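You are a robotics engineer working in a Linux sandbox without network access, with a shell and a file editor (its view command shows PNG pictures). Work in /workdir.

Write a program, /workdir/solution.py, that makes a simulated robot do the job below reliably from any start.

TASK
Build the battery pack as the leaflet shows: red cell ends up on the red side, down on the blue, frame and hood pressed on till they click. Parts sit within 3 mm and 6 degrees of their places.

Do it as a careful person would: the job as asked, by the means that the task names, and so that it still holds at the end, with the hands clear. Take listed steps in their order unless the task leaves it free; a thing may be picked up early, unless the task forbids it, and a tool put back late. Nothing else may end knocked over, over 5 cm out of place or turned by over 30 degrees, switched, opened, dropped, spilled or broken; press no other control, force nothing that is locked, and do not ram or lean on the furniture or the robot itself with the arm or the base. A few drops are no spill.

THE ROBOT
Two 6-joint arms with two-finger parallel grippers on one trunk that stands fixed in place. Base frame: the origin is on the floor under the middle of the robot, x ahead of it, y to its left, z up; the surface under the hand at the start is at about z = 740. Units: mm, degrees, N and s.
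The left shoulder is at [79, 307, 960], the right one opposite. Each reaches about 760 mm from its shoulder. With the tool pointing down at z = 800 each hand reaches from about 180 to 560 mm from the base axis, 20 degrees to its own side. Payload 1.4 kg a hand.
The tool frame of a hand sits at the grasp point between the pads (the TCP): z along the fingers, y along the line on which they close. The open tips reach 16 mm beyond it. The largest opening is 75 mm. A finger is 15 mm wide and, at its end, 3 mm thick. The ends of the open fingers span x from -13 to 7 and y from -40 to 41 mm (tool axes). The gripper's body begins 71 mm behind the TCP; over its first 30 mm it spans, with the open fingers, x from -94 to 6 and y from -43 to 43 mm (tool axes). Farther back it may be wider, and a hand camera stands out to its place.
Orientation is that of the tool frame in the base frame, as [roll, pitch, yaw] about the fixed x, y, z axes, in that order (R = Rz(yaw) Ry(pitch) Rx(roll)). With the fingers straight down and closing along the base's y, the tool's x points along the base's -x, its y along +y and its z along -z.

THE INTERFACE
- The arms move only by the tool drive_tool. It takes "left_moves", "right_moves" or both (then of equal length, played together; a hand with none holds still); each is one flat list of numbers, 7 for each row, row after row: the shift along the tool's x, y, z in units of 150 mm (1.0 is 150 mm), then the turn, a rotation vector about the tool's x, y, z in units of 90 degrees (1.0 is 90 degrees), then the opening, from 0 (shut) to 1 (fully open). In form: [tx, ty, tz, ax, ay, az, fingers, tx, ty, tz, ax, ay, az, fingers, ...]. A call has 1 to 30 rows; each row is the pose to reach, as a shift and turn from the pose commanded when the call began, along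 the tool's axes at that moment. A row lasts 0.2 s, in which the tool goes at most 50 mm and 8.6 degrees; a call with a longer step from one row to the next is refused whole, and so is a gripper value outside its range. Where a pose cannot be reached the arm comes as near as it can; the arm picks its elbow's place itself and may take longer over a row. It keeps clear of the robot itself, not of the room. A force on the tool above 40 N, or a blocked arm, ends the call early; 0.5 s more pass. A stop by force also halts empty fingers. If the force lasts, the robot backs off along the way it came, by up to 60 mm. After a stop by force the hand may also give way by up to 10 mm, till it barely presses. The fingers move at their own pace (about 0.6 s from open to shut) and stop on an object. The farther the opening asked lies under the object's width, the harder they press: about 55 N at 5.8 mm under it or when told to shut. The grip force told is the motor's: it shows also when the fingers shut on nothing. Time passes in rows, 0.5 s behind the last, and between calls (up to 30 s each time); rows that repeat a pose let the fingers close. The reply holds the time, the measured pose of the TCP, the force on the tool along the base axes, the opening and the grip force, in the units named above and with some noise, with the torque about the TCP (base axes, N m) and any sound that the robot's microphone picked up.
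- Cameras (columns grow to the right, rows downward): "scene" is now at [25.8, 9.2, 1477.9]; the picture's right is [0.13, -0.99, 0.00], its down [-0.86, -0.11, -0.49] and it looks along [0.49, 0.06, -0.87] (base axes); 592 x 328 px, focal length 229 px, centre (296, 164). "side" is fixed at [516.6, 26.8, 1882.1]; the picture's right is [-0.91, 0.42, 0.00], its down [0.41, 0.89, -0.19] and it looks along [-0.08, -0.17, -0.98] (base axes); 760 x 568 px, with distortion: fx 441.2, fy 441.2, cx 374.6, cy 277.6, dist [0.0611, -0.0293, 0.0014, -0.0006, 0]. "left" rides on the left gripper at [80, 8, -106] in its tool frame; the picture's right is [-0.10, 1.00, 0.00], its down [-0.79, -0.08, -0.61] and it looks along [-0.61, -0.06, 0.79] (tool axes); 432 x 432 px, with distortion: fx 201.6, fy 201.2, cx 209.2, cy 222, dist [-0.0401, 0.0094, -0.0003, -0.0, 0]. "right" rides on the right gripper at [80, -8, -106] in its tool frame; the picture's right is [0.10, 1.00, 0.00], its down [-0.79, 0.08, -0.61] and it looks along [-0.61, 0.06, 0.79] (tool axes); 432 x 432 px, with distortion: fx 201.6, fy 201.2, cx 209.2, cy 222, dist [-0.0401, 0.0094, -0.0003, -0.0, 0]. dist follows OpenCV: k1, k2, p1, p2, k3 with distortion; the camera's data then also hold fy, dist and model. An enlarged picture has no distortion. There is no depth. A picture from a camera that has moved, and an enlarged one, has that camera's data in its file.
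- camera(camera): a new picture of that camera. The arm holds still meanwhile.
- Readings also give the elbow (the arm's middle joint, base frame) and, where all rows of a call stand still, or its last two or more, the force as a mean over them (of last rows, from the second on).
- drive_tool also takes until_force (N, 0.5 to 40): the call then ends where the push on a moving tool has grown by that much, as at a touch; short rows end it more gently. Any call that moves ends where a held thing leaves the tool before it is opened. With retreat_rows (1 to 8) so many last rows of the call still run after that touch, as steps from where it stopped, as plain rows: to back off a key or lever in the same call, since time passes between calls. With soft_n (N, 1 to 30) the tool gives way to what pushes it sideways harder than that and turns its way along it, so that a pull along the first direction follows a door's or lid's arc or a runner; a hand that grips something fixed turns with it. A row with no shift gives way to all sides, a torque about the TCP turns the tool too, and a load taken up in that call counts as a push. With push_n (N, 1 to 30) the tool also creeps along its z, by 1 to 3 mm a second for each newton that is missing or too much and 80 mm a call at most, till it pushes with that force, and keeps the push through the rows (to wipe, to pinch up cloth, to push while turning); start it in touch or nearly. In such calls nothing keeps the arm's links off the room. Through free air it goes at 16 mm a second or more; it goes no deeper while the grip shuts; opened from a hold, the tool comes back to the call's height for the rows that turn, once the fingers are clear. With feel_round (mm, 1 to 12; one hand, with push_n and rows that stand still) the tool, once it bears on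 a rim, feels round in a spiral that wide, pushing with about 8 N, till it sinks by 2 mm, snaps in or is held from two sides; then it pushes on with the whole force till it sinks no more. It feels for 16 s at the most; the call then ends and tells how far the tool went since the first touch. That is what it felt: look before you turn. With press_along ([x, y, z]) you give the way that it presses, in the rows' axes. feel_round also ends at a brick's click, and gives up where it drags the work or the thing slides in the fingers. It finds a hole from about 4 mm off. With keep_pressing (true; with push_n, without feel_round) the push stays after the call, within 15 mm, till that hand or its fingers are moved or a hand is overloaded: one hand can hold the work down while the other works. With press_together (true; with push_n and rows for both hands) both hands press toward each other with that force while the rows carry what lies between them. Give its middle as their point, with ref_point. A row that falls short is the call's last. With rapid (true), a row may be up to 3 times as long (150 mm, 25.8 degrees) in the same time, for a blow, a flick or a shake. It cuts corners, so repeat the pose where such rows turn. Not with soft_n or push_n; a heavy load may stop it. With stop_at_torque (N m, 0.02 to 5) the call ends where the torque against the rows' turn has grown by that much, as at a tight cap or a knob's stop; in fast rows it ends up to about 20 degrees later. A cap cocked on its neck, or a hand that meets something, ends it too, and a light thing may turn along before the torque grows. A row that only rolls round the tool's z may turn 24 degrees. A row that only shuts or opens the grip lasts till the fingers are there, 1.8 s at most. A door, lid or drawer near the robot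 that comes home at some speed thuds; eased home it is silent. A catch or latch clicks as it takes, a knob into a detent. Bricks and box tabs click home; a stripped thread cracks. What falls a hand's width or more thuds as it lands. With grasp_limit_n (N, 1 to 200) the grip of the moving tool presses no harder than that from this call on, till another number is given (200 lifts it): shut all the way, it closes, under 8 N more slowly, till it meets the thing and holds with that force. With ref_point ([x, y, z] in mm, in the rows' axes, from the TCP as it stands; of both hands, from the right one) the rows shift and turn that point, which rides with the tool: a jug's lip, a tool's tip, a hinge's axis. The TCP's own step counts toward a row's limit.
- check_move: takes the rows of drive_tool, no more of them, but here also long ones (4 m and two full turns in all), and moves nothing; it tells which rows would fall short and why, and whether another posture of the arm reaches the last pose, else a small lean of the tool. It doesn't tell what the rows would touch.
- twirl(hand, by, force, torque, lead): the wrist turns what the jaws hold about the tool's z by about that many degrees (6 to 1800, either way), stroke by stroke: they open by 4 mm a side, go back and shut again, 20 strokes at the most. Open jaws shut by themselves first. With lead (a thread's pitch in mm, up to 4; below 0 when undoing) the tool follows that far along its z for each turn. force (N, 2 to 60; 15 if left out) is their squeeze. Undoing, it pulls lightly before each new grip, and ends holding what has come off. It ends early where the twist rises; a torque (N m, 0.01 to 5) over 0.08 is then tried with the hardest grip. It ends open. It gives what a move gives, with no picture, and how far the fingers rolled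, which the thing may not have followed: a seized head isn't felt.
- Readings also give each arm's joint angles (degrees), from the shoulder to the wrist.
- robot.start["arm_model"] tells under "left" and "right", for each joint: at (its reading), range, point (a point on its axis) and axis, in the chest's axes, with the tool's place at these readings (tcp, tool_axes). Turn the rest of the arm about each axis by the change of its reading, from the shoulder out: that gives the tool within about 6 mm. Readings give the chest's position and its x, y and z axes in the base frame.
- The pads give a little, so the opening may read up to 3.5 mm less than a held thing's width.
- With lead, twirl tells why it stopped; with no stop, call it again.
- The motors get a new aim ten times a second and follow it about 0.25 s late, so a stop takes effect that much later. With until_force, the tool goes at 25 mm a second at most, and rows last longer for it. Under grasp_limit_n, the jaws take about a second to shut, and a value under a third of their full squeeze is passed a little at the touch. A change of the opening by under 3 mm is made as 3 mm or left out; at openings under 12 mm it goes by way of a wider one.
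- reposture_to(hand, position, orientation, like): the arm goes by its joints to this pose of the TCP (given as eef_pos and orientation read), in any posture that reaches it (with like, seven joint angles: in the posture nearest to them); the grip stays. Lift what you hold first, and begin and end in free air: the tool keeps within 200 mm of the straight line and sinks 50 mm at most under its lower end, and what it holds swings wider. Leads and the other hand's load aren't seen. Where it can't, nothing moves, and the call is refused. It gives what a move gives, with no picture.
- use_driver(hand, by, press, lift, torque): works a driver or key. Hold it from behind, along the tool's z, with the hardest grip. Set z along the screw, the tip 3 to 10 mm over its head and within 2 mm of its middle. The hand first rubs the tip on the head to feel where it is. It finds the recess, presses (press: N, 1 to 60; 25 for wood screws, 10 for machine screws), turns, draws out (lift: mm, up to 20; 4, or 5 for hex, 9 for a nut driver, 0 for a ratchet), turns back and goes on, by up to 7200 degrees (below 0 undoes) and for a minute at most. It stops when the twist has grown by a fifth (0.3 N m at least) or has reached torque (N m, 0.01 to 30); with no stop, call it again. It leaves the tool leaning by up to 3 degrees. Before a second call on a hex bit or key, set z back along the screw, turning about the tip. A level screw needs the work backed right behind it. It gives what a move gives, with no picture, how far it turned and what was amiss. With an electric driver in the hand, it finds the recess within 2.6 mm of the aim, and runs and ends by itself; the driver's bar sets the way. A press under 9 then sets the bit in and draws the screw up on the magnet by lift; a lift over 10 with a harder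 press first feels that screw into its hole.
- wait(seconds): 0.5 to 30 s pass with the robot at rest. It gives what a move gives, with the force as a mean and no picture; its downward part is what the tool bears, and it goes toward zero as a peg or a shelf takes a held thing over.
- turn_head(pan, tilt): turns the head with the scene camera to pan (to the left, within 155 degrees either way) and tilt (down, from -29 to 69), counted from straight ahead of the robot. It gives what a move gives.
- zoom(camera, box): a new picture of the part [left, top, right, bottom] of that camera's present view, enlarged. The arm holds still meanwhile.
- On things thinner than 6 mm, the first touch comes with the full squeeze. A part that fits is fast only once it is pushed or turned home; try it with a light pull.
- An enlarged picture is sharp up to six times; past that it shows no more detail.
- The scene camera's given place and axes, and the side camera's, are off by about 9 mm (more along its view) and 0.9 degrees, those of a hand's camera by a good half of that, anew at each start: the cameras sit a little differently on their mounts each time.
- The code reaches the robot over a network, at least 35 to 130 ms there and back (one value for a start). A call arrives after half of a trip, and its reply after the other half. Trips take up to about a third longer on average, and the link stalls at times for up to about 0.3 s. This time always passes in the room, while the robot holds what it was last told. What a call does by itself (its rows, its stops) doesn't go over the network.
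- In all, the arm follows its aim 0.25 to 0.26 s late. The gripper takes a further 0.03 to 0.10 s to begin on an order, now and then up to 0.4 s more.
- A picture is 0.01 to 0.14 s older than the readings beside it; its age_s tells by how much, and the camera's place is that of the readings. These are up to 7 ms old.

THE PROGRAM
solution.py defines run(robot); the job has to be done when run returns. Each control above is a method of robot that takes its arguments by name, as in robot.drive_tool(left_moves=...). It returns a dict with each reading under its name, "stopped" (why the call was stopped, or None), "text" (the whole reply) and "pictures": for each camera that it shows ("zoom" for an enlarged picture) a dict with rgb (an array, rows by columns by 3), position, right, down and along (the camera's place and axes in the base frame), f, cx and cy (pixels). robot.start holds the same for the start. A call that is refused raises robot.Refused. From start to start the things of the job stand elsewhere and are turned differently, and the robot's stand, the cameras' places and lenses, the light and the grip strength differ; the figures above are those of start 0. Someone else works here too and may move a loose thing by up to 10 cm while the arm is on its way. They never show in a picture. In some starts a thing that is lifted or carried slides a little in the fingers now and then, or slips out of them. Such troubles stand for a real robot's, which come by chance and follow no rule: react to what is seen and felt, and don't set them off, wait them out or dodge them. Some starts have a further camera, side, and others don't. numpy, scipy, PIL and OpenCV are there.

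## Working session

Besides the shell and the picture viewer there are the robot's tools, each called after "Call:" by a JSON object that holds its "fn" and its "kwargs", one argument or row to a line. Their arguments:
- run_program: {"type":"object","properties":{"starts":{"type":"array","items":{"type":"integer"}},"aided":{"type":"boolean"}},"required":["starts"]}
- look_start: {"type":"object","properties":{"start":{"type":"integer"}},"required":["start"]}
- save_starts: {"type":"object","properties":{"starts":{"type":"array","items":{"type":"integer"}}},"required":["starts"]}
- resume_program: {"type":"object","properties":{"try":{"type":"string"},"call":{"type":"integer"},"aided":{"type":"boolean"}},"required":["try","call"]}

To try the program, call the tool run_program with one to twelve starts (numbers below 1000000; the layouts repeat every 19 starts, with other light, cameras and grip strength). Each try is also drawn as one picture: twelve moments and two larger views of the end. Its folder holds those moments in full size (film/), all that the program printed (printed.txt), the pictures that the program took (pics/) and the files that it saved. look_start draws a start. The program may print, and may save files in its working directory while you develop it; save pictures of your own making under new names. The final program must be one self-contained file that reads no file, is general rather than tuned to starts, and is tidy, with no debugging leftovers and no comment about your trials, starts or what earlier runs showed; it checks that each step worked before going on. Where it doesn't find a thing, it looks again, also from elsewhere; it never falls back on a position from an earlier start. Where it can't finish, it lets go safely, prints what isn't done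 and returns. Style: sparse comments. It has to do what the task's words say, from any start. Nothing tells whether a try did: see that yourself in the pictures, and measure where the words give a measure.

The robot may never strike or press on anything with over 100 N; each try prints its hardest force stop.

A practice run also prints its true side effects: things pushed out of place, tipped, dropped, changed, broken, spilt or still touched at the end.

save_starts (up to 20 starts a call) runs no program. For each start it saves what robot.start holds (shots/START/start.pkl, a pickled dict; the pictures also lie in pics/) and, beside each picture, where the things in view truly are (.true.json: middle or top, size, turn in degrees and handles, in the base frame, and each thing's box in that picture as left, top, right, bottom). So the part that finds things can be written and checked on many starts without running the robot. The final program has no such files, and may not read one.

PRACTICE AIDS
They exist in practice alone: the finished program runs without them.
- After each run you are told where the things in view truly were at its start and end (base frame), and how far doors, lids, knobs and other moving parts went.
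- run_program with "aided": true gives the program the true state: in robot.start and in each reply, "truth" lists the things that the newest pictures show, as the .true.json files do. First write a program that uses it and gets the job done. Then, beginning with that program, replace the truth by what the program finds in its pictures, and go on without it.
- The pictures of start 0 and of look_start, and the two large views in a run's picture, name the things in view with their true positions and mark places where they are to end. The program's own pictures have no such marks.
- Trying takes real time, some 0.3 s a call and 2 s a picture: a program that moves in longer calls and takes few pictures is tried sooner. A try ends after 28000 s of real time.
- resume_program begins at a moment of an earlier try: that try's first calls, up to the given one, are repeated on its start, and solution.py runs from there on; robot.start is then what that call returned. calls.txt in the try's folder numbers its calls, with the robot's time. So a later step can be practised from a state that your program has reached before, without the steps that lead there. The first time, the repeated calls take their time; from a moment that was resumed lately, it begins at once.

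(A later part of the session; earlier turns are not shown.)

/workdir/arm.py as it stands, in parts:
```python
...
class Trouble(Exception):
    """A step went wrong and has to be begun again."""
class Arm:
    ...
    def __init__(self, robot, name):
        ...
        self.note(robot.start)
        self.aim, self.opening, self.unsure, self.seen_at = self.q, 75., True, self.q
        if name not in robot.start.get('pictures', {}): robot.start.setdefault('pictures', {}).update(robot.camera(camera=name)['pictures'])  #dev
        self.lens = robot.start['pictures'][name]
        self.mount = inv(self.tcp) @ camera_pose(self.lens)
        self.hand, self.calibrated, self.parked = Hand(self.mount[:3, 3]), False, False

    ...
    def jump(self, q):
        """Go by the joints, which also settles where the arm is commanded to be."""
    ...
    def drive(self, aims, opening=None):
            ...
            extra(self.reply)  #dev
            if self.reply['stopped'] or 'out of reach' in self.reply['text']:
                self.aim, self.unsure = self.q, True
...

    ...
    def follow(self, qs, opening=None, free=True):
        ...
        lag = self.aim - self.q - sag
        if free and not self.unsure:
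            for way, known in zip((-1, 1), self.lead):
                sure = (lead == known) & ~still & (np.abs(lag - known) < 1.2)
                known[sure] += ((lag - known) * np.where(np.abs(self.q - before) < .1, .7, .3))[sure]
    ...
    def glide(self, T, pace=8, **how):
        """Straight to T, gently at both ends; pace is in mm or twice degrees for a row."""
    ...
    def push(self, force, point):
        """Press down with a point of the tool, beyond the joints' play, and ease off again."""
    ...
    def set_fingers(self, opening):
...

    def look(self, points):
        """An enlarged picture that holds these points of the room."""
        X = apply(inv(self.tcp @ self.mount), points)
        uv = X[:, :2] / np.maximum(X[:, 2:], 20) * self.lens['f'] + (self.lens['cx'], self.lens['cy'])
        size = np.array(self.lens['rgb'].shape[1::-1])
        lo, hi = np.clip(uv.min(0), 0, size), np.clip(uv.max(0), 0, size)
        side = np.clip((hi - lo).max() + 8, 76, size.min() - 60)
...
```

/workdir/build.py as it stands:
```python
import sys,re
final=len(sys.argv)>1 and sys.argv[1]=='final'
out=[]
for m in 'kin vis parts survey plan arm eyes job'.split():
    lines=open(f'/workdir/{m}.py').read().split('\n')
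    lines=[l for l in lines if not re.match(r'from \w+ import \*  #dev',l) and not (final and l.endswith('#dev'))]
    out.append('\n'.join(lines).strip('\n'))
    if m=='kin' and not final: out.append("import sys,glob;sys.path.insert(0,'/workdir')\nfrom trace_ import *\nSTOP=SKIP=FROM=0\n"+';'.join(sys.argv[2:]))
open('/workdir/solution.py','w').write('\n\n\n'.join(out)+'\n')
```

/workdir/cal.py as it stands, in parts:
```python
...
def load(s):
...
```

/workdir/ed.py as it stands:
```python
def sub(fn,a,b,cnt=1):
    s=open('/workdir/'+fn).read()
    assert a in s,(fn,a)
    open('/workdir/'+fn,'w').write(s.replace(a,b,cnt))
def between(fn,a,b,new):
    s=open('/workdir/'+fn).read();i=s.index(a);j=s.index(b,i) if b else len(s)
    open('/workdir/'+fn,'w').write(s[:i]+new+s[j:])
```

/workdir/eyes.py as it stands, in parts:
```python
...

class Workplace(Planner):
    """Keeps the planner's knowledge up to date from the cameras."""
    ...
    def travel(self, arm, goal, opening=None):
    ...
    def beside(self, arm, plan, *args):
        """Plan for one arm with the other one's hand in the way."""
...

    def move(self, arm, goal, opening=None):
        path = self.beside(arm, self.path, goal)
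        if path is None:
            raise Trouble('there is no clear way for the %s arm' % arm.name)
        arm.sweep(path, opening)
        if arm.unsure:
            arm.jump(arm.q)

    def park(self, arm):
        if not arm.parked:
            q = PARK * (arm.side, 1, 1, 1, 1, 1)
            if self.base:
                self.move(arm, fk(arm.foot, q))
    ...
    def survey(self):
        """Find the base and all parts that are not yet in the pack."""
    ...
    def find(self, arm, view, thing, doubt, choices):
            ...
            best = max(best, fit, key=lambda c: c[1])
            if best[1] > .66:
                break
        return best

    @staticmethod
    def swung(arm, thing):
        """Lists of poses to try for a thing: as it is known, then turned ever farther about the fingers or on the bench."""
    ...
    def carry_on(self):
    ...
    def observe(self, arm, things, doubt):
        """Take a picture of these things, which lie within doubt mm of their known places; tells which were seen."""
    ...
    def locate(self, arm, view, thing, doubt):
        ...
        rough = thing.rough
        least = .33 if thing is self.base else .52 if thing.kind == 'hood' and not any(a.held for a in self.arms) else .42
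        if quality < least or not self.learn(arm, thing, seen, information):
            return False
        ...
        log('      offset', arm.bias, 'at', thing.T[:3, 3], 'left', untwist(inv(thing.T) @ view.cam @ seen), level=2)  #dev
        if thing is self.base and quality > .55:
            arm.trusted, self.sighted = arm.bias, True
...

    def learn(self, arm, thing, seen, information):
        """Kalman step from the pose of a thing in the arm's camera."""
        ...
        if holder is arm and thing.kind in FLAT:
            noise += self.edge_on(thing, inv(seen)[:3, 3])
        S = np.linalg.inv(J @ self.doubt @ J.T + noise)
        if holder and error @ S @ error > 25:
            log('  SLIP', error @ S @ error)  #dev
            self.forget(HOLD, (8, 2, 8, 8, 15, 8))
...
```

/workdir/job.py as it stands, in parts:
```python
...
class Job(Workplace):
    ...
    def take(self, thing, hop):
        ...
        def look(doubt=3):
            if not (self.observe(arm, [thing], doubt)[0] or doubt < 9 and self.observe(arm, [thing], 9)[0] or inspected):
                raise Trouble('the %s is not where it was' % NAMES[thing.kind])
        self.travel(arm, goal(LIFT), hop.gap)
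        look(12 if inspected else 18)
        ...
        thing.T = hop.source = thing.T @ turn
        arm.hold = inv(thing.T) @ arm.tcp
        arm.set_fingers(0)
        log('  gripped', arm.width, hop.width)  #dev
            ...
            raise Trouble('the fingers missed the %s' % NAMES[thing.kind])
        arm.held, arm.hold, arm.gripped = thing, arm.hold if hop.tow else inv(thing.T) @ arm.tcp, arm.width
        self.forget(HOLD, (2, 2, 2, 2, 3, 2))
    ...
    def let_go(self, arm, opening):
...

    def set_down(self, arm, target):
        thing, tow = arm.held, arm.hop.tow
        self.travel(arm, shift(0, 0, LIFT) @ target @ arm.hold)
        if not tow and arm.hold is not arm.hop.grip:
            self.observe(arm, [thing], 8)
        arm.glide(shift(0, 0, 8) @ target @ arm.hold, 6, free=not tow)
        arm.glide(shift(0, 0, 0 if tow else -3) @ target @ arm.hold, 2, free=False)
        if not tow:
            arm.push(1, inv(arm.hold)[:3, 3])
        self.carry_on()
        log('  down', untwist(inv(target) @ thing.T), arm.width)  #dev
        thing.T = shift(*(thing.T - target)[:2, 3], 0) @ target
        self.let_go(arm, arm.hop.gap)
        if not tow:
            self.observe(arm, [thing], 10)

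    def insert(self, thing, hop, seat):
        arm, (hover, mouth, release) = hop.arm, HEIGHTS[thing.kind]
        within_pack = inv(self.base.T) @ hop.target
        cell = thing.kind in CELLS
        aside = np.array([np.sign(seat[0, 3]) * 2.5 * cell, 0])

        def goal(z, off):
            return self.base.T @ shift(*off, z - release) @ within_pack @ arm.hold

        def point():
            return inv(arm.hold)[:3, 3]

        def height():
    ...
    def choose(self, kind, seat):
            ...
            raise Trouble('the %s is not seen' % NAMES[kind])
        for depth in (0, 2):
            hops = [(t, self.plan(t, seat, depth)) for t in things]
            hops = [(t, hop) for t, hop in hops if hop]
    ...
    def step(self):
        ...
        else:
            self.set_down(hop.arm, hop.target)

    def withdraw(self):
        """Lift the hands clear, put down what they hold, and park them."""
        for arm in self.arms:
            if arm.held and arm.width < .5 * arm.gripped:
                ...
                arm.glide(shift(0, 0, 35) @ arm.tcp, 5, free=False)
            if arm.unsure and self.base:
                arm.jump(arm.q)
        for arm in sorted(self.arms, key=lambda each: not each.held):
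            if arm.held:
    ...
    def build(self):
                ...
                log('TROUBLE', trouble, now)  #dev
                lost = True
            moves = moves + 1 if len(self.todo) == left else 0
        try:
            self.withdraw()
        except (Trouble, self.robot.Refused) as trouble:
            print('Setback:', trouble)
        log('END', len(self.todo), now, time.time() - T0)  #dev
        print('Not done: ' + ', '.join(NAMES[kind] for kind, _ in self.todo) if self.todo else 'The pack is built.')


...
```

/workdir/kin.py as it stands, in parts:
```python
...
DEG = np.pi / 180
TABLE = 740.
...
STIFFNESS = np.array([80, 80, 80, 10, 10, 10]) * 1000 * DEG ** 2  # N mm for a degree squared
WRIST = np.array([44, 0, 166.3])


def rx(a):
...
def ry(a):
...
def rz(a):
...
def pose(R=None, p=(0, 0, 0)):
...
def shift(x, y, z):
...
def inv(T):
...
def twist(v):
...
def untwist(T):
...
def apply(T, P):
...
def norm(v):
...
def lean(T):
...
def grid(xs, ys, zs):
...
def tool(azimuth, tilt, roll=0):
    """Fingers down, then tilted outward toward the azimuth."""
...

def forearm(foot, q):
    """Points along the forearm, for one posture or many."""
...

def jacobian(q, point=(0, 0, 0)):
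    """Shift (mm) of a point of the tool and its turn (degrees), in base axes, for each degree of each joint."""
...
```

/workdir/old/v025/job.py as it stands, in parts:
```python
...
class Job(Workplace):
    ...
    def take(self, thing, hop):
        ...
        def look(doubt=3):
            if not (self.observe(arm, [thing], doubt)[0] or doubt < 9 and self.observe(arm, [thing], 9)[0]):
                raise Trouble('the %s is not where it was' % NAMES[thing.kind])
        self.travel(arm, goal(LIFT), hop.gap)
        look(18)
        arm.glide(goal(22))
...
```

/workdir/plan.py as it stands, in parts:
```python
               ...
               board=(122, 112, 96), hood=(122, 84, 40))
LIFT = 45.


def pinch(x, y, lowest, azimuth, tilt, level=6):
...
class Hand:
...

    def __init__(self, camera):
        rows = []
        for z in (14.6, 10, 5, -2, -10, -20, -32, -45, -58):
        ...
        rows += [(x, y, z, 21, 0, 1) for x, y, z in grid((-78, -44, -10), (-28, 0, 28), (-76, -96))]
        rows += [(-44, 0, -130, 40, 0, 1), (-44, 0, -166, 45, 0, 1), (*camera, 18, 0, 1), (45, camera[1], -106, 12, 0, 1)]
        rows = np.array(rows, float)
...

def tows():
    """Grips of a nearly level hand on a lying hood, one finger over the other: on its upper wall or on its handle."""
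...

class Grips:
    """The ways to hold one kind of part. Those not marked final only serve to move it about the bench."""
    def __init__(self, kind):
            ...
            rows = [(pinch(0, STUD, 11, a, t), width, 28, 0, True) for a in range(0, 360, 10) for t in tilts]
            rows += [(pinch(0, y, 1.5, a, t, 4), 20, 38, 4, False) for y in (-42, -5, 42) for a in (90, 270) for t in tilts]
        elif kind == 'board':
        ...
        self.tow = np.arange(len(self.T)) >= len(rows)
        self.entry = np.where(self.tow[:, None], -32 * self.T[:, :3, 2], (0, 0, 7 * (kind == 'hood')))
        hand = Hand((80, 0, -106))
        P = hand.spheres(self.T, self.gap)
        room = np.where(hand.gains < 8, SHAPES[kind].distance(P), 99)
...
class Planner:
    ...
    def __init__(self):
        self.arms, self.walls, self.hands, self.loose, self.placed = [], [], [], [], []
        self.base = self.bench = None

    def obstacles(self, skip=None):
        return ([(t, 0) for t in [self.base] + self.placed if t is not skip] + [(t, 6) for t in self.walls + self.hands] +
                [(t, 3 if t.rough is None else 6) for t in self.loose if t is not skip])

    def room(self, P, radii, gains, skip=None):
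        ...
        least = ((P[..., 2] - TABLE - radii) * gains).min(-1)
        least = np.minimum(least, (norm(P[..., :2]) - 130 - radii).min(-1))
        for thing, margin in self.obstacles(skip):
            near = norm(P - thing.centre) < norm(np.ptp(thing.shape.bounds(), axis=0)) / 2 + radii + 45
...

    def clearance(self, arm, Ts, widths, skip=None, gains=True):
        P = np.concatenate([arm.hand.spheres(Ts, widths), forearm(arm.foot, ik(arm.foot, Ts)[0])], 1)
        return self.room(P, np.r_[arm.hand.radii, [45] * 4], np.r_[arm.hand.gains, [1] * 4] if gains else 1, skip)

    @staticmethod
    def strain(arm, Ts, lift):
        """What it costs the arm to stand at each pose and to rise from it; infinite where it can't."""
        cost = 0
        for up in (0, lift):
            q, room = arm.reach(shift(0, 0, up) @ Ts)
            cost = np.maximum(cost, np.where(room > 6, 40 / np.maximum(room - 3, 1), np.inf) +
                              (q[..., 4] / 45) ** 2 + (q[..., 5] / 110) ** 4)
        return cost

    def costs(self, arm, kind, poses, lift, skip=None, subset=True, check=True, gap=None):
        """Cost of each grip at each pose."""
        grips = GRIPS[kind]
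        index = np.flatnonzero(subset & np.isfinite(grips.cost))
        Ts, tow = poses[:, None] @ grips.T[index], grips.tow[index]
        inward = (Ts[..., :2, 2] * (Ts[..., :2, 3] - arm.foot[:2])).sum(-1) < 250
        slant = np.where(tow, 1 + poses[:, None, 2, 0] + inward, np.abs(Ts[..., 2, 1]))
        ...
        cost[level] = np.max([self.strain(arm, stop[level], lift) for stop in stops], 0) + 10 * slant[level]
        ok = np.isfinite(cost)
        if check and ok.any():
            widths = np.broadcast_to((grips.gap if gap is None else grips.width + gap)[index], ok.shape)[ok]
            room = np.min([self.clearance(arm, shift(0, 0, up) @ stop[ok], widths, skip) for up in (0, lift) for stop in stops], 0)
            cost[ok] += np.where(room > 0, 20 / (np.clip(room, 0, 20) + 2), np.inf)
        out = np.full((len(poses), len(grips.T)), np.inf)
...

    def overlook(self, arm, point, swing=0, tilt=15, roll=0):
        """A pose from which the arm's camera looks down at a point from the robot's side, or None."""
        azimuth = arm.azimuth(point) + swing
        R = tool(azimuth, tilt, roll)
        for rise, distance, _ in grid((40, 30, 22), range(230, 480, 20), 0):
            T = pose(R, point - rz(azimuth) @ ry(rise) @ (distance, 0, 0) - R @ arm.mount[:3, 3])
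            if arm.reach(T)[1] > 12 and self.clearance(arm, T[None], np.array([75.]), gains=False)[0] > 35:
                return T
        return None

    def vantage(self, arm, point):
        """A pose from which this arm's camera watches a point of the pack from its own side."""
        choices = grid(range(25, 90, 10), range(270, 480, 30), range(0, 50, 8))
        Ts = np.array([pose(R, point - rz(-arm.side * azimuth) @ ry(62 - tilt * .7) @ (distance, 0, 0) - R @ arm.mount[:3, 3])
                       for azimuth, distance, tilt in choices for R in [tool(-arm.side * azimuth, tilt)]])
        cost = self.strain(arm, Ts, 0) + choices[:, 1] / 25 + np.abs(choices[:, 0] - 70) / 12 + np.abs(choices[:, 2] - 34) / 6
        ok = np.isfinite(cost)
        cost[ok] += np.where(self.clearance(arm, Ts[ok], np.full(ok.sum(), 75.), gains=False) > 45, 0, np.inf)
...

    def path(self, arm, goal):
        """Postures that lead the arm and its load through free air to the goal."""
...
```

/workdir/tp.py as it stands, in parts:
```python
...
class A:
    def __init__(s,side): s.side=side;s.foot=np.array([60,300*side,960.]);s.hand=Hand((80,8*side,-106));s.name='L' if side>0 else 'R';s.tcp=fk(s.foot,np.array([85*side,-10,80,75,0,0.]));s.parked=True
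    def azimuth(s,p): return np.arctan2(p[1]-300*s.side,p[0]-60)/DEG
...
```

```bash
cd /workdir && cat > lagd.py <<'E'
import sys,glob,numpy as np
np.set_printoptions(precision=2,suppress=True,linewidth=150)
for d in sorted(glob.glob('runs/%s_*'%sys.argv[1])):
    R=np.array([[float(x) for x in l.split()[1:]] for l in open(d+'/log.txt') if l.startswith('    LAG')])
    sg=R[:,7:13];lag=R[:,13:19];dq=R[:,19:25];free=R[:,25]>0
    big=free&(np.abs(dq).max(1)>8)
    e=np.abs(lag[big]-sg[big]*np.array([.3,.5,.5,.6,.35,.3]))
    print(d,len(R),big.sum(),'med',np.median(e,0),'p90',np.percentile(e,90,0),'n>1',(e.max(1)>1).sum(),'n>1.5',(e.max(1)>1.5).sum(),'n>3',(e.max(1)>3).sum())
E
python3 lagd.py 027; python3 sm.py 027; ls runs | tail -20
```

```text
runs/027_start10 235 64 med [0.17 0.24 0.35 0.36 0.16 0.14] p90 [0.37 0.72 0.99 0.78 0.36 0.37] n>1 8 n>1.5 2 n>3 1
runs/027_start11 143 42 med [0.18 0.2  0.28 0.29 0.17 0.2 ] p90 [0.31 0.51 0.61 0.6  0.46 0.46] n>1 2 n>1.5 1 n>3 1
runs/027_start14 198 64 med [0.13 0.24 0.21 0.29 0.16 0.19] p90 [0.23 0.44 0.65 0.64 0.35 0.35] n>1 0 n>1.5 0 n>3 0
runs/027_start4 259 83 med [0.13 0.19 0.26 0.3  0.17 0.24] p90 [0.31 0.45 0.78 0.83 0.41 0.7 ] n>1 10 n>1.5 3 n>3 1
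runs/027_start6 270 73 med [0.17 0.21 0.33 0.39 0.22 0.16] p90 [0.47 0.51 0.91 0.83 0.49 0.43] n>1 9 n>1.5 3 n>3 1
runs/027_start9 203 57 med [0.14 0.23 0.34 0.35 0.13 0.17] p90 [0.27 0.49 0.6  0.64 0.33 0.35] n>1 1 n>1.5 0 n>3 0
4: miL. miL. miL.~ plL. plL. plL. frL.P blR [something is in way of right hand] blL. reR> reL. boR> boL. hoRT> [right arm fell short] hoRT> [right arm fell short] hoRT> hoR [hood is not where it was] hoR.P END 0 [1285.9] 858.36
6: miLg [base is not seen] miL. miL. miL. plL. plL. plL~ [cell with its red end up has shifted too far in fingers]~ plL. frR.P blR. reL. boR. hoRT> [something is in way of right hand] hoRT> [something is in way of right hand] hoRT> [something is in way of right hand] hoRT> [something is in way of right hand] hoRT> [something is in way of right hand] hoRT> [something is in way of right hand] hoRT> [something is in way of right hand] [no grip reaches hood]++++++ END 1 [1220.3] 907.24
9: miL. miL.. miL. plL. plL. plL. frL.P blL. reL. boL. hoR> [something is in way of right hand] hoR>~ hoL.P END 0 [901.7] 649.36
10: miR. miR. miR~. plR. plL. plL. frR.P blR [something is in way of right hand] blR [something is in way of right hand] blR [something is in way of right hand] blR. reR. boR. hoRT> hoRg [hood is not where it was] hoR.P END 0 [1116.6] 778.24
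11: miR. miR. miL. plL. plR. plL. frR.PP blR> blR. [no grip reaches red bus bar]+++++++++++++ END 3 [645.5] 569.42
14: miL. miL. miL. plL. plL. plL. frL~~.P blL> blL. reR> reL. boL. hoRT> hoL [left arm fell short] hoL [left arm fell short] hoL [left arm fell short] hoL [left arm fell short] hoL [left arm fell short] hoL [left arm fell short] hoL [left arm fell short] hoL [left arm fell short] hoL [left arm fell short] hoL [left arm fell short] hoL [left arm fell short] hoL [left arm fell short] hoL [left arm fell short] END 1 [1065.6] 747.85
025_start4
025_start5
025_start6
025_start7
025_start8
025_start9
026_start11
026_start2
026_start3
026_start5
027_start10
027_start11
027_start14
027_start4
027_start6
027_start9
028_start10
029_start0
029_start1
030_start14
```

```bash
cd /workdir && mkdir -p old/v027 && cp kin.py vis.py parts.py survey.py plan.py arm.py eyes.py job.py old/v027/ && cat > qd.py <<'E'
import sys,glob,numpy as np,collections
Q=collections.defaultdict(list)
for d in sorted(glob.glob('runs/%s_*'%sys.argv[1])):
    for l in open(d+'/log.txt'):
        w=l.split()
        if l.startswith('  see'): Q[w[3]].append(float(w[5]))
for k,v in Q.items(): print(k.ljust(6),len(v),np.histogram(v,[-1,.33,.42,.5,.55,.6,.66,.75,1.1])[0])
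E
python3 qd.py 027; python3 qd.py 026
```

```text
base   678 [  1   3   0   1   0   8 407 258]
minus  234 [  0   0   0   0   0   0  40 194]
plus   220 [  0   0   3   3   1   0  16 197]
frame  82 [ 0  0  0  1 12  6 41 22]
blue   153 [ 0  0  0  0  0  2 65 86]
red    96 [ 0  0  0  0  0  0 30 66]
board  88 [ 0  0  0  0  0 10 63 15]
hood   170 [ 5  3  1 16 43 46 52  4]
base   200 [  1   0   0   0   0   0  30 169]
```

```bash
cd /workdir && cat > e1.py <<'E'
from ed import *
# --- kin: forearm + wrist motor
between('kin.py','def forearm(foot, q):','def jacobian','''def links(foot, q):
    """Middles of spheres with LINK_RADII that fill the forearm and the wrist's motor, for one posture or many."""
    azimuth, shoulder, elbow, wrist = np.moveaxis(q[..., :4, None] * DEG, -2, 0)
    fore, hand, motor = np.array([(0, 84, 168, 252, 252, 252), (0, 0, 0, 0, 74, 74), (0, 0, 0, 0, 45, 80)])
    bend, pitch = shoulder + elbow - 13.76 * DEG, shoulder + elbow + wrist
    r = 20 + 264 * np.sin(shoulder) + fore * np.sin(bend) + hand * np.sin(pitch) - motor * np.cos(pitch)
    z = 264 * np.cos(shoulder) + fore * np.cos(bend) + hand * np.cos(pitch) + motor * np.sin(pitch)
    return foot + np.stack([r * np.cos(azimuth), r * np.sin(azimuth), z], -1)


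''')
sub('kin.py',"WRIST = np.array([44, 0, 166.3])\n","WRIST = np.array([44, 0, 166.3])\nLINK_RADII = [50, 50, 50, 50, 36, 36]\n")
# --- plan
sub('plan.py','''    def __init__(self, camera):
        rows = []''','''    def __init__(self, camera=pose(ry(-37.7) @ rz(90), (80, 0, -106))):
        rows = [(*p, 5.5, 0, 1) for p in apply(camera, grid((-6, 6), (-6, 6), (-18, 6)))]
        rows += [(*apply(camera, (0, 0, -6)), 12, 0, 1), (45, camera[1, 3], -106, 12, 0, 1)]''')
sub('plan.py',"rows += [(-44, 0, -130, 40, 0, 1), (-44, 0, -166, 45, 0, 1), (*camera, 18, 0, 1), (45, camera[1], -106, 12, 0, 1)]","rows += [(-44, 0, -130, 40, 0, 1), (-44, 0, -166, 45, 0, 1)]")
between('plan.py','def tows():','class Grips:','''def robot_stand():
    s = Shape()
    s.box(-200, 195, -450, 450, 850, 905, '')
    s.rod(0, 0, 124, 0, 1600)
    for y in (-300, 300):
        s.rod(60, y, 70, 880, 1005)
    return Thing('wall', pose(), s)


def tows():
    """Grips of a nearly level hand on a lying hood, one finger over the other: on its upper wall or on its handle."""
    rows = []
    for roll, a, _ in grid((-90, 90), range(-90, 91, 10), 0):
        spots = [((-30, y, 63.7), a, 80, 2.5, 26, 3) for y in (-25, 0, 25) if abs(a) < 75]
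        spots += [((55.5, 14 * np.sign(a), 32.5), a + 180, 72, 10.6, 30, 6 + (80 - abs(a)) / 10)]
        for spot, azimuth, tilt, width, gap, cost in spots:
            R = tool(azimuth, tilt, roll)
            rows.append((inv(HOOD_LYING) @ pose(R, spot - R @ TOW_PAD), width, gap, cost, False))
    return rows


def tow_entry(T, gap):
    """The shift that takes the fingers of a tow grip clear of the hood, as seen from above."""
    hand = Hand()
    fingers = hand.spheres(T[None], [gap])[0]
    for out in range(0, 60, 2):
        entry = -20 * T[:3, 2] + (0, 0, out if T[2, 3] > 42 else -out)
        if (SHAPES['hood'].distance((fingers + entry) * (0, 1, 1)) - hand.radii)[hand.sides != 0].min() > 7:
            break
    return entry


def drooped(T):
    """A tow grip once the hood hangs in it, its walls flat on the pads."""
    axis = np.cross(T[:3, 1], (np.sign(T[0, 1]), 0, 0))
    pad = apply(T, TOW_PAD)
    return shift(*pad) @ twist(np.r_[0, 0, 0, axis / DEG]) @ shift(*-pad) @ T


''')
sub('plan.py',"LIFT = 45.\n","LIFT = 45.\nTOW_PAD = (-2, 0, 10)\n")
sub('plan.py','''        self.entry = np.where(self.tow[:, None], -32 * self.T[:, :3, 2], (0, 0, 7 * (kind == 'hood')))
        hand = Hand((80, 0, -106))
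''','''        self.entry = np.array([(0, 0, 7 * (kind == 'hood'))] * len(rows) + [tow_entry(row[0], row[2]) for row in towing], float)
        hand = Hand()
''')
sub('plan.py','''        self.base = self.bench = None

''','''        self.base, self.bench, self.stand, self.daring = None, None, robot_stand(), 0

''')
sub('plan.py','''        return ([(t, 0) for t in [self.base] + self.placed if t is not skip] + [(t, 6) for t in self.walls + self.hands] +
                [(t, 3 if t.rough is None else 6) for t in self.loose if t is not skip])''','''        return ([(t, 0) for t in [self.base] + self.placed if t is not skip] + [(t, 6) for t in self.walls + self.hands] +
                [(t, 3 if t.rough is None else 6) for t in self.loose if t is not skip])''')
sub('plan.py','''        least = np.minimum(least, (norm(P[..., :2]) - 130 - radii).min(-1))
''','''        close, gaps = P[..., 0] < 300, np.full(P.shape[:-1], 105.)
        gaps[close] = self.stand.shape.distance(P[close])
        least = np.minimum(least, (gaps - radii - 6).min(-1))
''')
between('plan.py','    def clearance(self, arm','    def costs(','''    def clearance(self, arm, Ts, widths, skip=None, gains=True):
        P = np.concatenate([arm.hand.spheres(Ts, widths), links(arm.foot, ik(arm.foot, Ts)[0])], 1)
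        gains = np.r_[arm.hand.gains, np.ones(len(LINK_RADII))] if gains else 1
        return self.room(P, np.r_[arm.hand.radii, LINK_RADII], gains, skip)

    def crowding(self, room):
        return np.where(room > -self.daring, 20 / (np.clip(room, 0, 20) + 2) - np.minimum(room, 0), np.inf)

    def strain(self, arm, Ts, lift):
        """What it costs the arm to stand at each pose and to rise from it; infinite where it can't."""
        cost = 0
        for up in (0, lift):
            q, room = arm.reach(shift(0, 0, up) @ Ts)
            cost = np.maximum(cost, np.where(room > 6 - self.daring, 40 / np.maximum(room - 3, 1), np.inf) +
                              (q[..., 4] / 45) ** 2 + (q[..., 5] / 110) ** 4)
        for T in arm.shunned:
            cost = cost + 6 * (norm(Ts[..., :3, 3] - T[:3, 3]) < 70) * ((Ts[..., :3, :3] * T[:3, :3]).sum((-1, -2)) > 2.9)
        return cost

''')
sub('plan.py',"cost[ok] += np.where(room > 0, 20 / (np.clip(room, 0, 20) + 2), np.inf)","cost[ok] += self.crowding(room)",2)
between('plan.py','    def overlook(','    def vantage','''    def overlook(self, arm, point, swing=0, tilt=15, roll=0):
        """A pose from which the arm's camera looks down at a point from the robot's side, or None."""
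        choices = grid((40, 30, 22, 52), range(230, 480, 20), (0, -20, 20))
        Ts = np.array([pose(R, point - rz(azimuth) @ ry(rise) @ (distance, 0, 0) - R @ arm.mount[:3, 3])
                       for rise, distance, more in choices for azimuth in [arm.azimuth(point) + swing + more]
                       for R in [tool(azimuth, tilt, roll)]])
        cost = self.strain(arm, Ts, 0) + np.abs(choices - (40, 230, 0)) @ (.4, .02, .2)
        return self.roomy(arm, Ts, cost, 35)

    def roomy(self, arm, Ts, cost, room):
        """The cheapest of these poses that leaves so much room around the open hand, or None."""
        ok = np.isfinite(cost)
        if ok.any():
            cost[ok] += np.where(self.clearance(arm, Ts[ok], np.full(ok.sum(), 75.), gains=False) > room, 0, np.inf)
        return Ts[cost.argmin()] if np.isfinite(cost.min()) else None

''')
between('plan.py','''        ok = np.isfinite(cost)
        cost[ok] += np.where(self.clearance(arm, Ts[ok], np.full(ok.sum(), 75.), gains=False) > 45''','    def path(','''        return self.roomy(arm, Ts, cost, 45)

''')
sub('plan.py',"rows += [(pinch(0, y, 1.5, a, t, 4), 20, 38, 4, False) for y in (-42, -5, 42) for a in (90, 270) for t in tilts]",
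"rows += [(pinch(0, y, 2, a, t, 3.5), 20, 38, 4, False) for y in (-44, -5, 44) for a in (90, 270)\n                     for t in [*range(-28, 44, 4), *range(44, 61, 2)]]")
# --- arm
sub('arm.py',"Hand(self.mount[:3, 3])","Hand(self.mount)",2)
sub('arm.py',"self.aim, self.opening, self.unsure, self.seen_at = self.q, 75., True, self.q\n","self.aim, self.opening, self.unsure, self.seen_at, self.shunned = self.q, 75., True, self.q, []\n")
sub('arm.py','''            if self.reply['stopped'] or 'out of reach' in self.reply['text']:''','''            if self.reply['stopped'] or re.search('out of reach|leant', self.reply['text']):''')
sub('arm.py','''        if free and not self.unsure:
''','''        self.unsure |= free and bool((np.abs(lag - lead)[~still] > 1.3).any())
        if free and not self.unsure:
''')
sub('arm.py',"sure = (lead == known) & ~still & (np.abs(lag - known) < 1.2)","sure = (lead == known) & ~still")
sub('arm.py','''    def look(self, points):
        """An enlarged picture that holds these points of the room."""
        X = apply(inv(self.tcp @ self.mount), points)
        uv = X[:, :2] / np.maximum(X[:, 2:], 20) * self.lens['f'] + (self.lens['cx'], self.lens['cy'])
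        size = np.array(self.lens['rgb'].shape[1::-1])
''','''    def pixels(self, points):
        X = apply(inv(self.tcp @ self.mount), points)
        return X[:, :2] / np.maximum(X[:, 2:], 20) * self.lens['f'] + (self.lens['cx'], self.lens['cy'])

    def look(self, points):
        """An enlarged picture that holds these points of the room."""
        uv, size = self.pixels(points), np.array(self.lens['rgb'].shape[1::-1])
''')
# --- eyes
between('eyes.py','    def move(self, arm','    def park(','''    def move(self, arm, goal, opening=None):
        for _ in range(2):
            if arm.unsure:
                arm.jump(arm.q)
            path = self.beside(arm, self.path, goal)
            if path is None:
                raise Trouble('there is no clear way for the %s arm' % arm.name)
            arm.sweep(path, opening)
            if not arm.unsure:
                return

''')
between('eyes.py','    @staticmethod\n    def edge_on','    def learn(','''    @staticmethod
    def edge_on(thing, eye):
        """Seen nearly edge on, a flat part may seem tipped about its near edge; gives the covariance of that."""
        x, _, z = thing.shape.boxes[0][1]
        return tipping((x * np.sign(eye[0]), 0, z), (0, 1, 0), 7 * ramp((eye[2] - z) / norm(eye[:2]), .5, .25))

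    @staticmethod
    def wobble(thing):
        """Covariance of how a loose thing rests; a cell may lean in the holder."""
        pivot, angle = ((0, 0, 62), 2.5) if thing.kind in CELLS and lean(thing.T) < 30 else (thing.middle, .5)
        up = np.r_[thing.T[2, :3], 0, 0, 0]
        return sum(tipping(pivot, axis, angle) for axis in thing.T[:2, :3]) + np.outer(up, up) * .5 ** 2

''')
sub('eyes.py','''class Workplace(Planner):''','''def tipping(pivot, axis, angle):
    """Covariance of a pose that may be tipped by about that angle about an axis through the pivot."""
    way = np.r_[np.cross(pivot, axis) * DEG, axis] * angle
    return np.outer(way, way)


class Workplace(Planner):''')
sub('eyes.py','''            noise += self.edge_on(thing, inv(seen)[:3, 3])
''','''            noise += self.edge_on(thing, inv(seen)[:3, 3])
        elif not holder and thing is not self.base:
            noise += self.wobble(thing)
''')
sub('eyes.py','''        least = .33 if thing is self.base else .52 if thing.kind == 'hood' and not any(a.held for a in self.arms) else .42
''','''        least = .6 if thing.kind in CELLS else .43 if thing.kind == 'hood' and any(a.held for a in self.arms) else .5
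''')
sub('eyes.py','''            if best[1] > .66:
                break
        return best
''','''            if best[1] > .66:
                return best
        for step in np.r_[np.eye(3), -np.eye(3)] * 7 if doubt > 5 else ():
            best = max(best, refine(view, thing.shape, best[0] @ shift(*step), spread, others, (6, 4, 3)), key=lambda c: c[1])
        return best
''')
sub('eyes.py',"if thing is self.base and quality > .55:","if thing is self.base and quality > .62:")
# --- job
sub('job.py','''            if not (self.observe(arm, [thing], doubt)[0] or doubt < 9 and self.observe(arm, [thing], 9)[0] or inspected):
                raise Trouble('the %s is not where it was' % NAMES[thing.kind])
''','''            if not (self.observe(arm, [thing], doubt)[0] or doubt < 9 and self.observe(arm, [thing], 9)[0]):
                if not inspected or doubt > 9 and arm.has_in_view(thing):
                    raise Trouble('the %s is not where it was' % NAMES[thing.kind])
''')
sub('arm.py','''    def look(self, points):''','''    def has_in_view(self, thing):
        uv = self.pixels(apply(thing.T, thing.shape.corners()))
        return ((uv > 0) & (uv < self.lens['rgb'].shape[1::-1])).all(1).mean() > .7

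    def look(self, points):''')
sub('job.py',"arm.held, arm.hold, arm.gripped = thing, arm.hold if hop.tow else inv(thing.T) @ arm.tcp, arm.width",
"arm.held, arm.hold, arm.gripped = thing, drooped(arm.hold) if hop.tow else inv(thing.T) @ arm.tcp, arm.width")
sub('job.py',"        arm.hold = inv(thing.T) @ arm.tcp\n        arm.set_fingers(0)","        arm.hold = inv(thing.T) @ arm.tcp\n        arm.set_fingers(0)")
between('job.py','    def set_down(','    def insert(','''    def set_down(self, arm, target):
        thing = arm.held
        if arm.hop.tow:
            return self.end_tow(arm, target)
        self.travel(arm, shift(0, 0, LIFT) @ target @ arm.hold)
        if arm.hold is not arm.hop.grip:
            self.observe(arm, [thing], 8)
        arm.glide(shift(0, 0, 8) @ target @ arm.hold, 6)
        arm.glide(shift(0, 0, -3) @ target @ arm.hold, 2, free=False)
        arm.push(1, inv(arm.hold)[:3, 3])
        self.carry_on()
        log('  down', untwist(inv(target) @ thing.T), arm.width)  #dev
        thing.T = shift(*(thing.T - target)[:2, 3], 0) @ target
        self.let_go(arm, arm.hop.gap)
        self.observe(arm, [thing], 10)

    def end_tow(self, arm, target):
        """The hood hangs askew: ease the grip when its low edge touches, and lay it down."""
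        T = target @ arm.hop.grip
        low = apply(T @ inv(arm.hold), arm.held.shape.boxes[0][(grid(*[(0, 1)] * 3)).astype(int), (0, 1, 2)])[:, 2].min()
        self.travel(arm, shift(0, 0, LIFT) @ T)
        arm.glide(shift(0, 0, np.clip(TABLE - low - 4, 0, 30)) @ T, 4, free=False)
        arm.held.T, arm.held = target, None
        arm.set_fingers(arm.width + 6)
        arm.glide(T, 3, free=False)
        self.let_go(arm, arm.hop.gap)

''')
sub('job.py','''        for depth in (0, 2):
            hops''','''        for depth, self.daring in ((0, 0), (2, 0), (2, 3)):
            hops''')
sub('job.py','''            self.set_down(hop.arm, hop.target)

''','''            self.set_down(hop.arm, hop.target)
            if hop.tow:
                self.survey()

''')
sub('job.py','''            if arm.unsure and self.base:
                arm.jump(arm.q)
''','')
sub('job.py','''                lost = True
            moves = moves + 1 if len(self.todo) == left else 0
''','''                lost = True
                for arm in self.arms:
                    arm.shunned += [] if arm.parked else [arm.tcp]
            moves += 1
            if len(self.todo) < left:
                moves = 0
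                for arm in self.arms:
                    arm.shunned = []
''')
E
python3 e1.py && sed -i 's/s.hand=Hand((80,8\*side,-106))/s.hand=Hand(pose(ry(-37.7)@rz(90),(80,8*side,-106)));s.shunned=[]/' tp.py && grep -n "forearm" *.py | grep -v solution
(python3 tp.py 0 2 4 6 8 10 12 14 16 18 > /tmp/a.txt & python3 tp.py 1 3 5 7 9 11 13 15 17 > /tmp/b.txt; wait); cat /tmp/a.txt /tmp/b.txt
```

```text
e1.py:2:# --- kin: forearm + wrist motor
e1.py:3:between('kin.py','def forearm(foot, q):','def jacobian','''def links(foot, q):
e1.py:4:    """Middles of spheres with LINK_RADII that fill the forearm and the wrist's motor, for one posture or many."""
gd.py:15:    Ts=np.array([fk(o,q) for q in Q]);return np.concatenate([H.spheres(Ts,np.full(len(Q),75.)),forearm(o,Q)],1)
kin.py:108:    """Middles of spheres with LINK_RADII that fill the forearm and the wrist's motor, for one posture or many."""
x5.py:11:        P=np.r_[a.hand.spheres(T[None],np.array([75.]))[0],forearm(a.origin,q)[1:]]
0 8s mi:R48(4) mi:R48(4) mi:L48(4) pl:R40(3) pl:L48(4) pl:L44(3) fr:R36(4) bl:R40(4) re:R40(4) bo:R4>R42(3) ho:RW[1, 61, 113, -71, 39, -82][32, 57, 123, -72, 56, -75]>R-8(4)
2 6s mi:R44(3) mi:R44(3) mi:L52(5) pl:R40(3) pl:L56(4) pl:L48(4) fr:R32(3) bl:R-28(8) re:R40(3) bo:R8>R40(3) ho:R-20(3)
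4 7s mi:L48(4) mi:L52(4) mi:L48(4) pl:L44(3) pl:L48(4) pl:L40(4) fr:L44(3) bl:R52(9) re:R52>L44(4) bo:L28>L48(4) ho:RH[12, 77, 69, -38, -6, -92][28, 54, 135, -67, 54, -64]>R1(4)
6 6s mi:L48(4) mi:L52(4) mi:L48(4) pl:L44(3) pl:L44(4) pl:L40(4) fr:R52(5) bl:R52(7) re:L44(4) bo:R54(12) ho:RW[13, 78, 66, -41, 41, -81][57, 74, 77, -47, -43, -99]>L-11(3)
8 5s mi:R68(6) mi:R68(7) mi:L64(6) pl:R56(4) pl:R60(5) pl:L64(5) fr:R52(5) bl:R52(5) re:R32>R52(4) bo:R4>R54(8) ho:R-47>R70(4)
10 5s mi:R64(5) mi:R60(5) mi:R68(6) pl:R56(5) pl:L68(7) pl:L56(6) fr:R52(6) bl:R20>R52(5) re:R52(5) bo:R54(10) ho:RH[6, 65, 100, -55, 26, 99][46, 61, 111, -62, -27, 80]>L4(4)
12 8s mi:L48(4) mi:R56(5) mi:L44(4) pl:R40(3) pl:R40(3) pl:L44(3) fr:R40(4) bl:R44(4) re:R20>R48(3) bo:R4>R44(3) ho:RW[-16, 61, 116, -76, -18, 87][56, 83, 53, -30, -52, 77]>L-17(4)
14 6s mi:L40(3) mi:L40(3) mi:L40(3) pl:L40(3) pl:L40(3) pl:L40(3) fr:L48(3) bl:L4>L48(3) re:R8>L48(3) bo:L30(7) ho:RH[19, 70, 85, -44, 31, 101][49, 64, 101, -54, -29, 79]>L-14(3)
16 8s mi:L48(4) mi:L52(4) mi:L48(4) pl:R40(3) pl:R40(3) pl:L40(4) fr:R44(3) bl:R4>R40(4) re:R52(11) bo:R12>R42(3) ho:RH[-12, 64, 101, -56, -20, 83][54, 70, 86, -47, -20, 83]>L-5(4)
18 8s mi:L48(4) mi:L52(5) mi:L44(4) pl:L44(3) pl:L44(4) pl:L40(4) fr:L40(3) bl:L16>L52(4) re:R52(7) bo:L12>L48(4) ho:RH[-5, 61, 112, -63, 27, 100][51, 65, 100, -55, -23, 82]>L-11(3)
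1 7s mi:L44(4) mi:L44(4) mi:L40(4) pl:L40(3) pl:R40(3) pl:L40(3) fr:L48(6) bl:R48(4) re:L44(4) bo:R16>L48(3) ho:R-2(4)
3 6s mi:R48(4) mi:R52(4) mi:L68(6) pl:R40(3) pl:R40(3) pl:R60(5) fr:R36(4) bl:R48(3) re:R40(4) bo:R44(3) ho:R13>R-14(3)
5 4s mi:L60(5) mi:L64(6) mi:L56(5) pl:L56(4) pl:L56(5) pl:L52(4) fr:L48(4) bl:R28>L56(6) re:R44>L52(4) bo:L52(6) ho:R1(5)
7 7s mi:L60(5) mi:L64(6) mi:L56(5) pl:R44(4) pl:R44(3) pl:L52(4) fr:R44(4) bl:R48(4) re:R4>L52(3) bo:R48(5) ho:RW[8, 78, 66, -44, 16, -87][54, 78, 66, -42, -36, -97]>L4(4)
9 6s mi:L44(3) mi:L44(4) mi:L40(3) pl:L40(3) pl:L40(3) pl:L40(3) fr:L40(3) bl:L48(3) re:L44(3) bo:L42(3) ho:R55>L-23(3)
11 6s mi:R52(4) mi:R48(4) mi:L64(5) pl:R40(3) pl:R56(5) pl:L56(5) fr:R40(4) bl:R4>R48(3) re:FAIL[ 779 -210] bo:R16>R46(4) ho:R-11(4)
13 5s mi:R48(4) mi:R48(4) mi:R60(5) pl:R40(3) pl:R44(4) pl:R60(5) fr:R36(4) bl:R44(3) re:R8>R44(3) bo:R42(4) ho:R-11(3)
15 6s mi:L48(4) mi:L52(4) mi:L48(4) pl:L44(3) pl:L48(4) pl:L40(4) fr:L52(3) bl:L52(7) re:R52(7) bo:L48(4) ho:R40>L-14(3)
17 6s mi:L52(4) mi:L56(5) mi:L48(4) pl:L48(4) pl:R48(4) pl:L44(4) fr:R48(5) bl:R52(6) re:R52(4) bo:L50(5) ho:R43>L-11(4)
```

```bash
cd /workdir && python3 - <<'E'
from ed import *
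sub('job.py',"arm.held.shape.boxes[0][(grid(*[(0, 1)] * 3)).astype(int), (0, 1, 2)]","grid(*arm.held.shape.boxes[0].T)")
E
cat > t11.py <<'E'
from tp import *
import pickle
P=world(11)
S=Survey(View(stitch(*pickle.load(open('runs/027_start11/survey0.pkl','rb')))));b=S.find_base()
d=P.base.T[:3,3]-b.T[:3,3];print('base err',d)
for w in S.walls: w.T=shift(d[0],d[1],0)@w.T;print(w.T[:3,3].round(),w.T[:2,0].round(2),w.shape.boxes[0])
P.walls=S.walls
t=[t for t in P.loose if t.kind=='red'][0];P.loose=[x for x in P.loose if x.kind in('red','board','hood')]
print(t.T.round(2));t.rough=None
for fx in (0,-10,-20):
  for dar in (0,3):
    for a in P.arms: a.foot=np.array([60+fx,300*a.side,960.])
    P.daring=dar;take,src=P.takes(t,t.T);i=take[1].argmin()
    h=P.plan(t,SEATS[8][1])
    print(fx,dar,np.isfinite(take).sum(),take.min().round(1),h and (h.arm.name,tl(h.source@h.grip),h.grip[:3,3].round(),h.cost.round(1),ik(h.arm.foot,h.source@h.grip)[1].round(1),P.clearance(h.arm,(h.source@h.grip)[None],np.array([38.]),t)))
E
python3 t11.py
```

```text
base err [-4.51  7.08  0.15]
[759.  59. 740.] [0.91 0.06] [[   0. -216.  -10.]
 [ 200.  216.  300.]]
[ 521. -610.  740.] [1. 0.] [[   0. -350.    0.]
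 [ 500.    0.   85.]]
[521. 427. 740.] [1. 0.] [[  0.   0.   0.]
 [500. 350.  85.]]
[[   0.02    1.      0.    779.  ]
 [  -1.      0.02    0.   -210.  ]
 [   0.      0.      1.    740.  ]
 [   0.      0.      0.      1.  ]]
0 0 4 8.2 ('R', 50, array([ -0., -52.,  17.]), np.float32(23.7), np.float64(17.7), array([12.]))
0 3 4 8.2 ('R', 50, array([ -0., -52.,  17.]), np.float32(23.7), np.float64(17.7), array([12.]))
-10 0 3 9.9 ('R', 52, array([ -0., -52.,  17.]), np.float32(26.4), np.float64(14.3), array([6.84]))
-10 3 3 9.9 ('R', 52, array([ -0., -52.,  17.]), np.float32(26.4), np.float64(14.3), array([6.84]))
-20 0 1 14.8 ('R', 54, array([ -0., -52.,  16.]), np.float32(34.5), np.float64(10.5), array([1.66]))
-20 3 2 14.8 ('R', 54, array([ -0., -52.,  16.]), np.float32(34.5), np.float64(10.5), array([1.66]))
```

```bash
cd /workdir && python3 build.py dev && python3 -c "import ast;ast.parse(open('solution.py').read())" && python3 -m pyflakes solution.py 2>/dev/null | grep -v "may be undefined" | head
```

```text
(no output)
```

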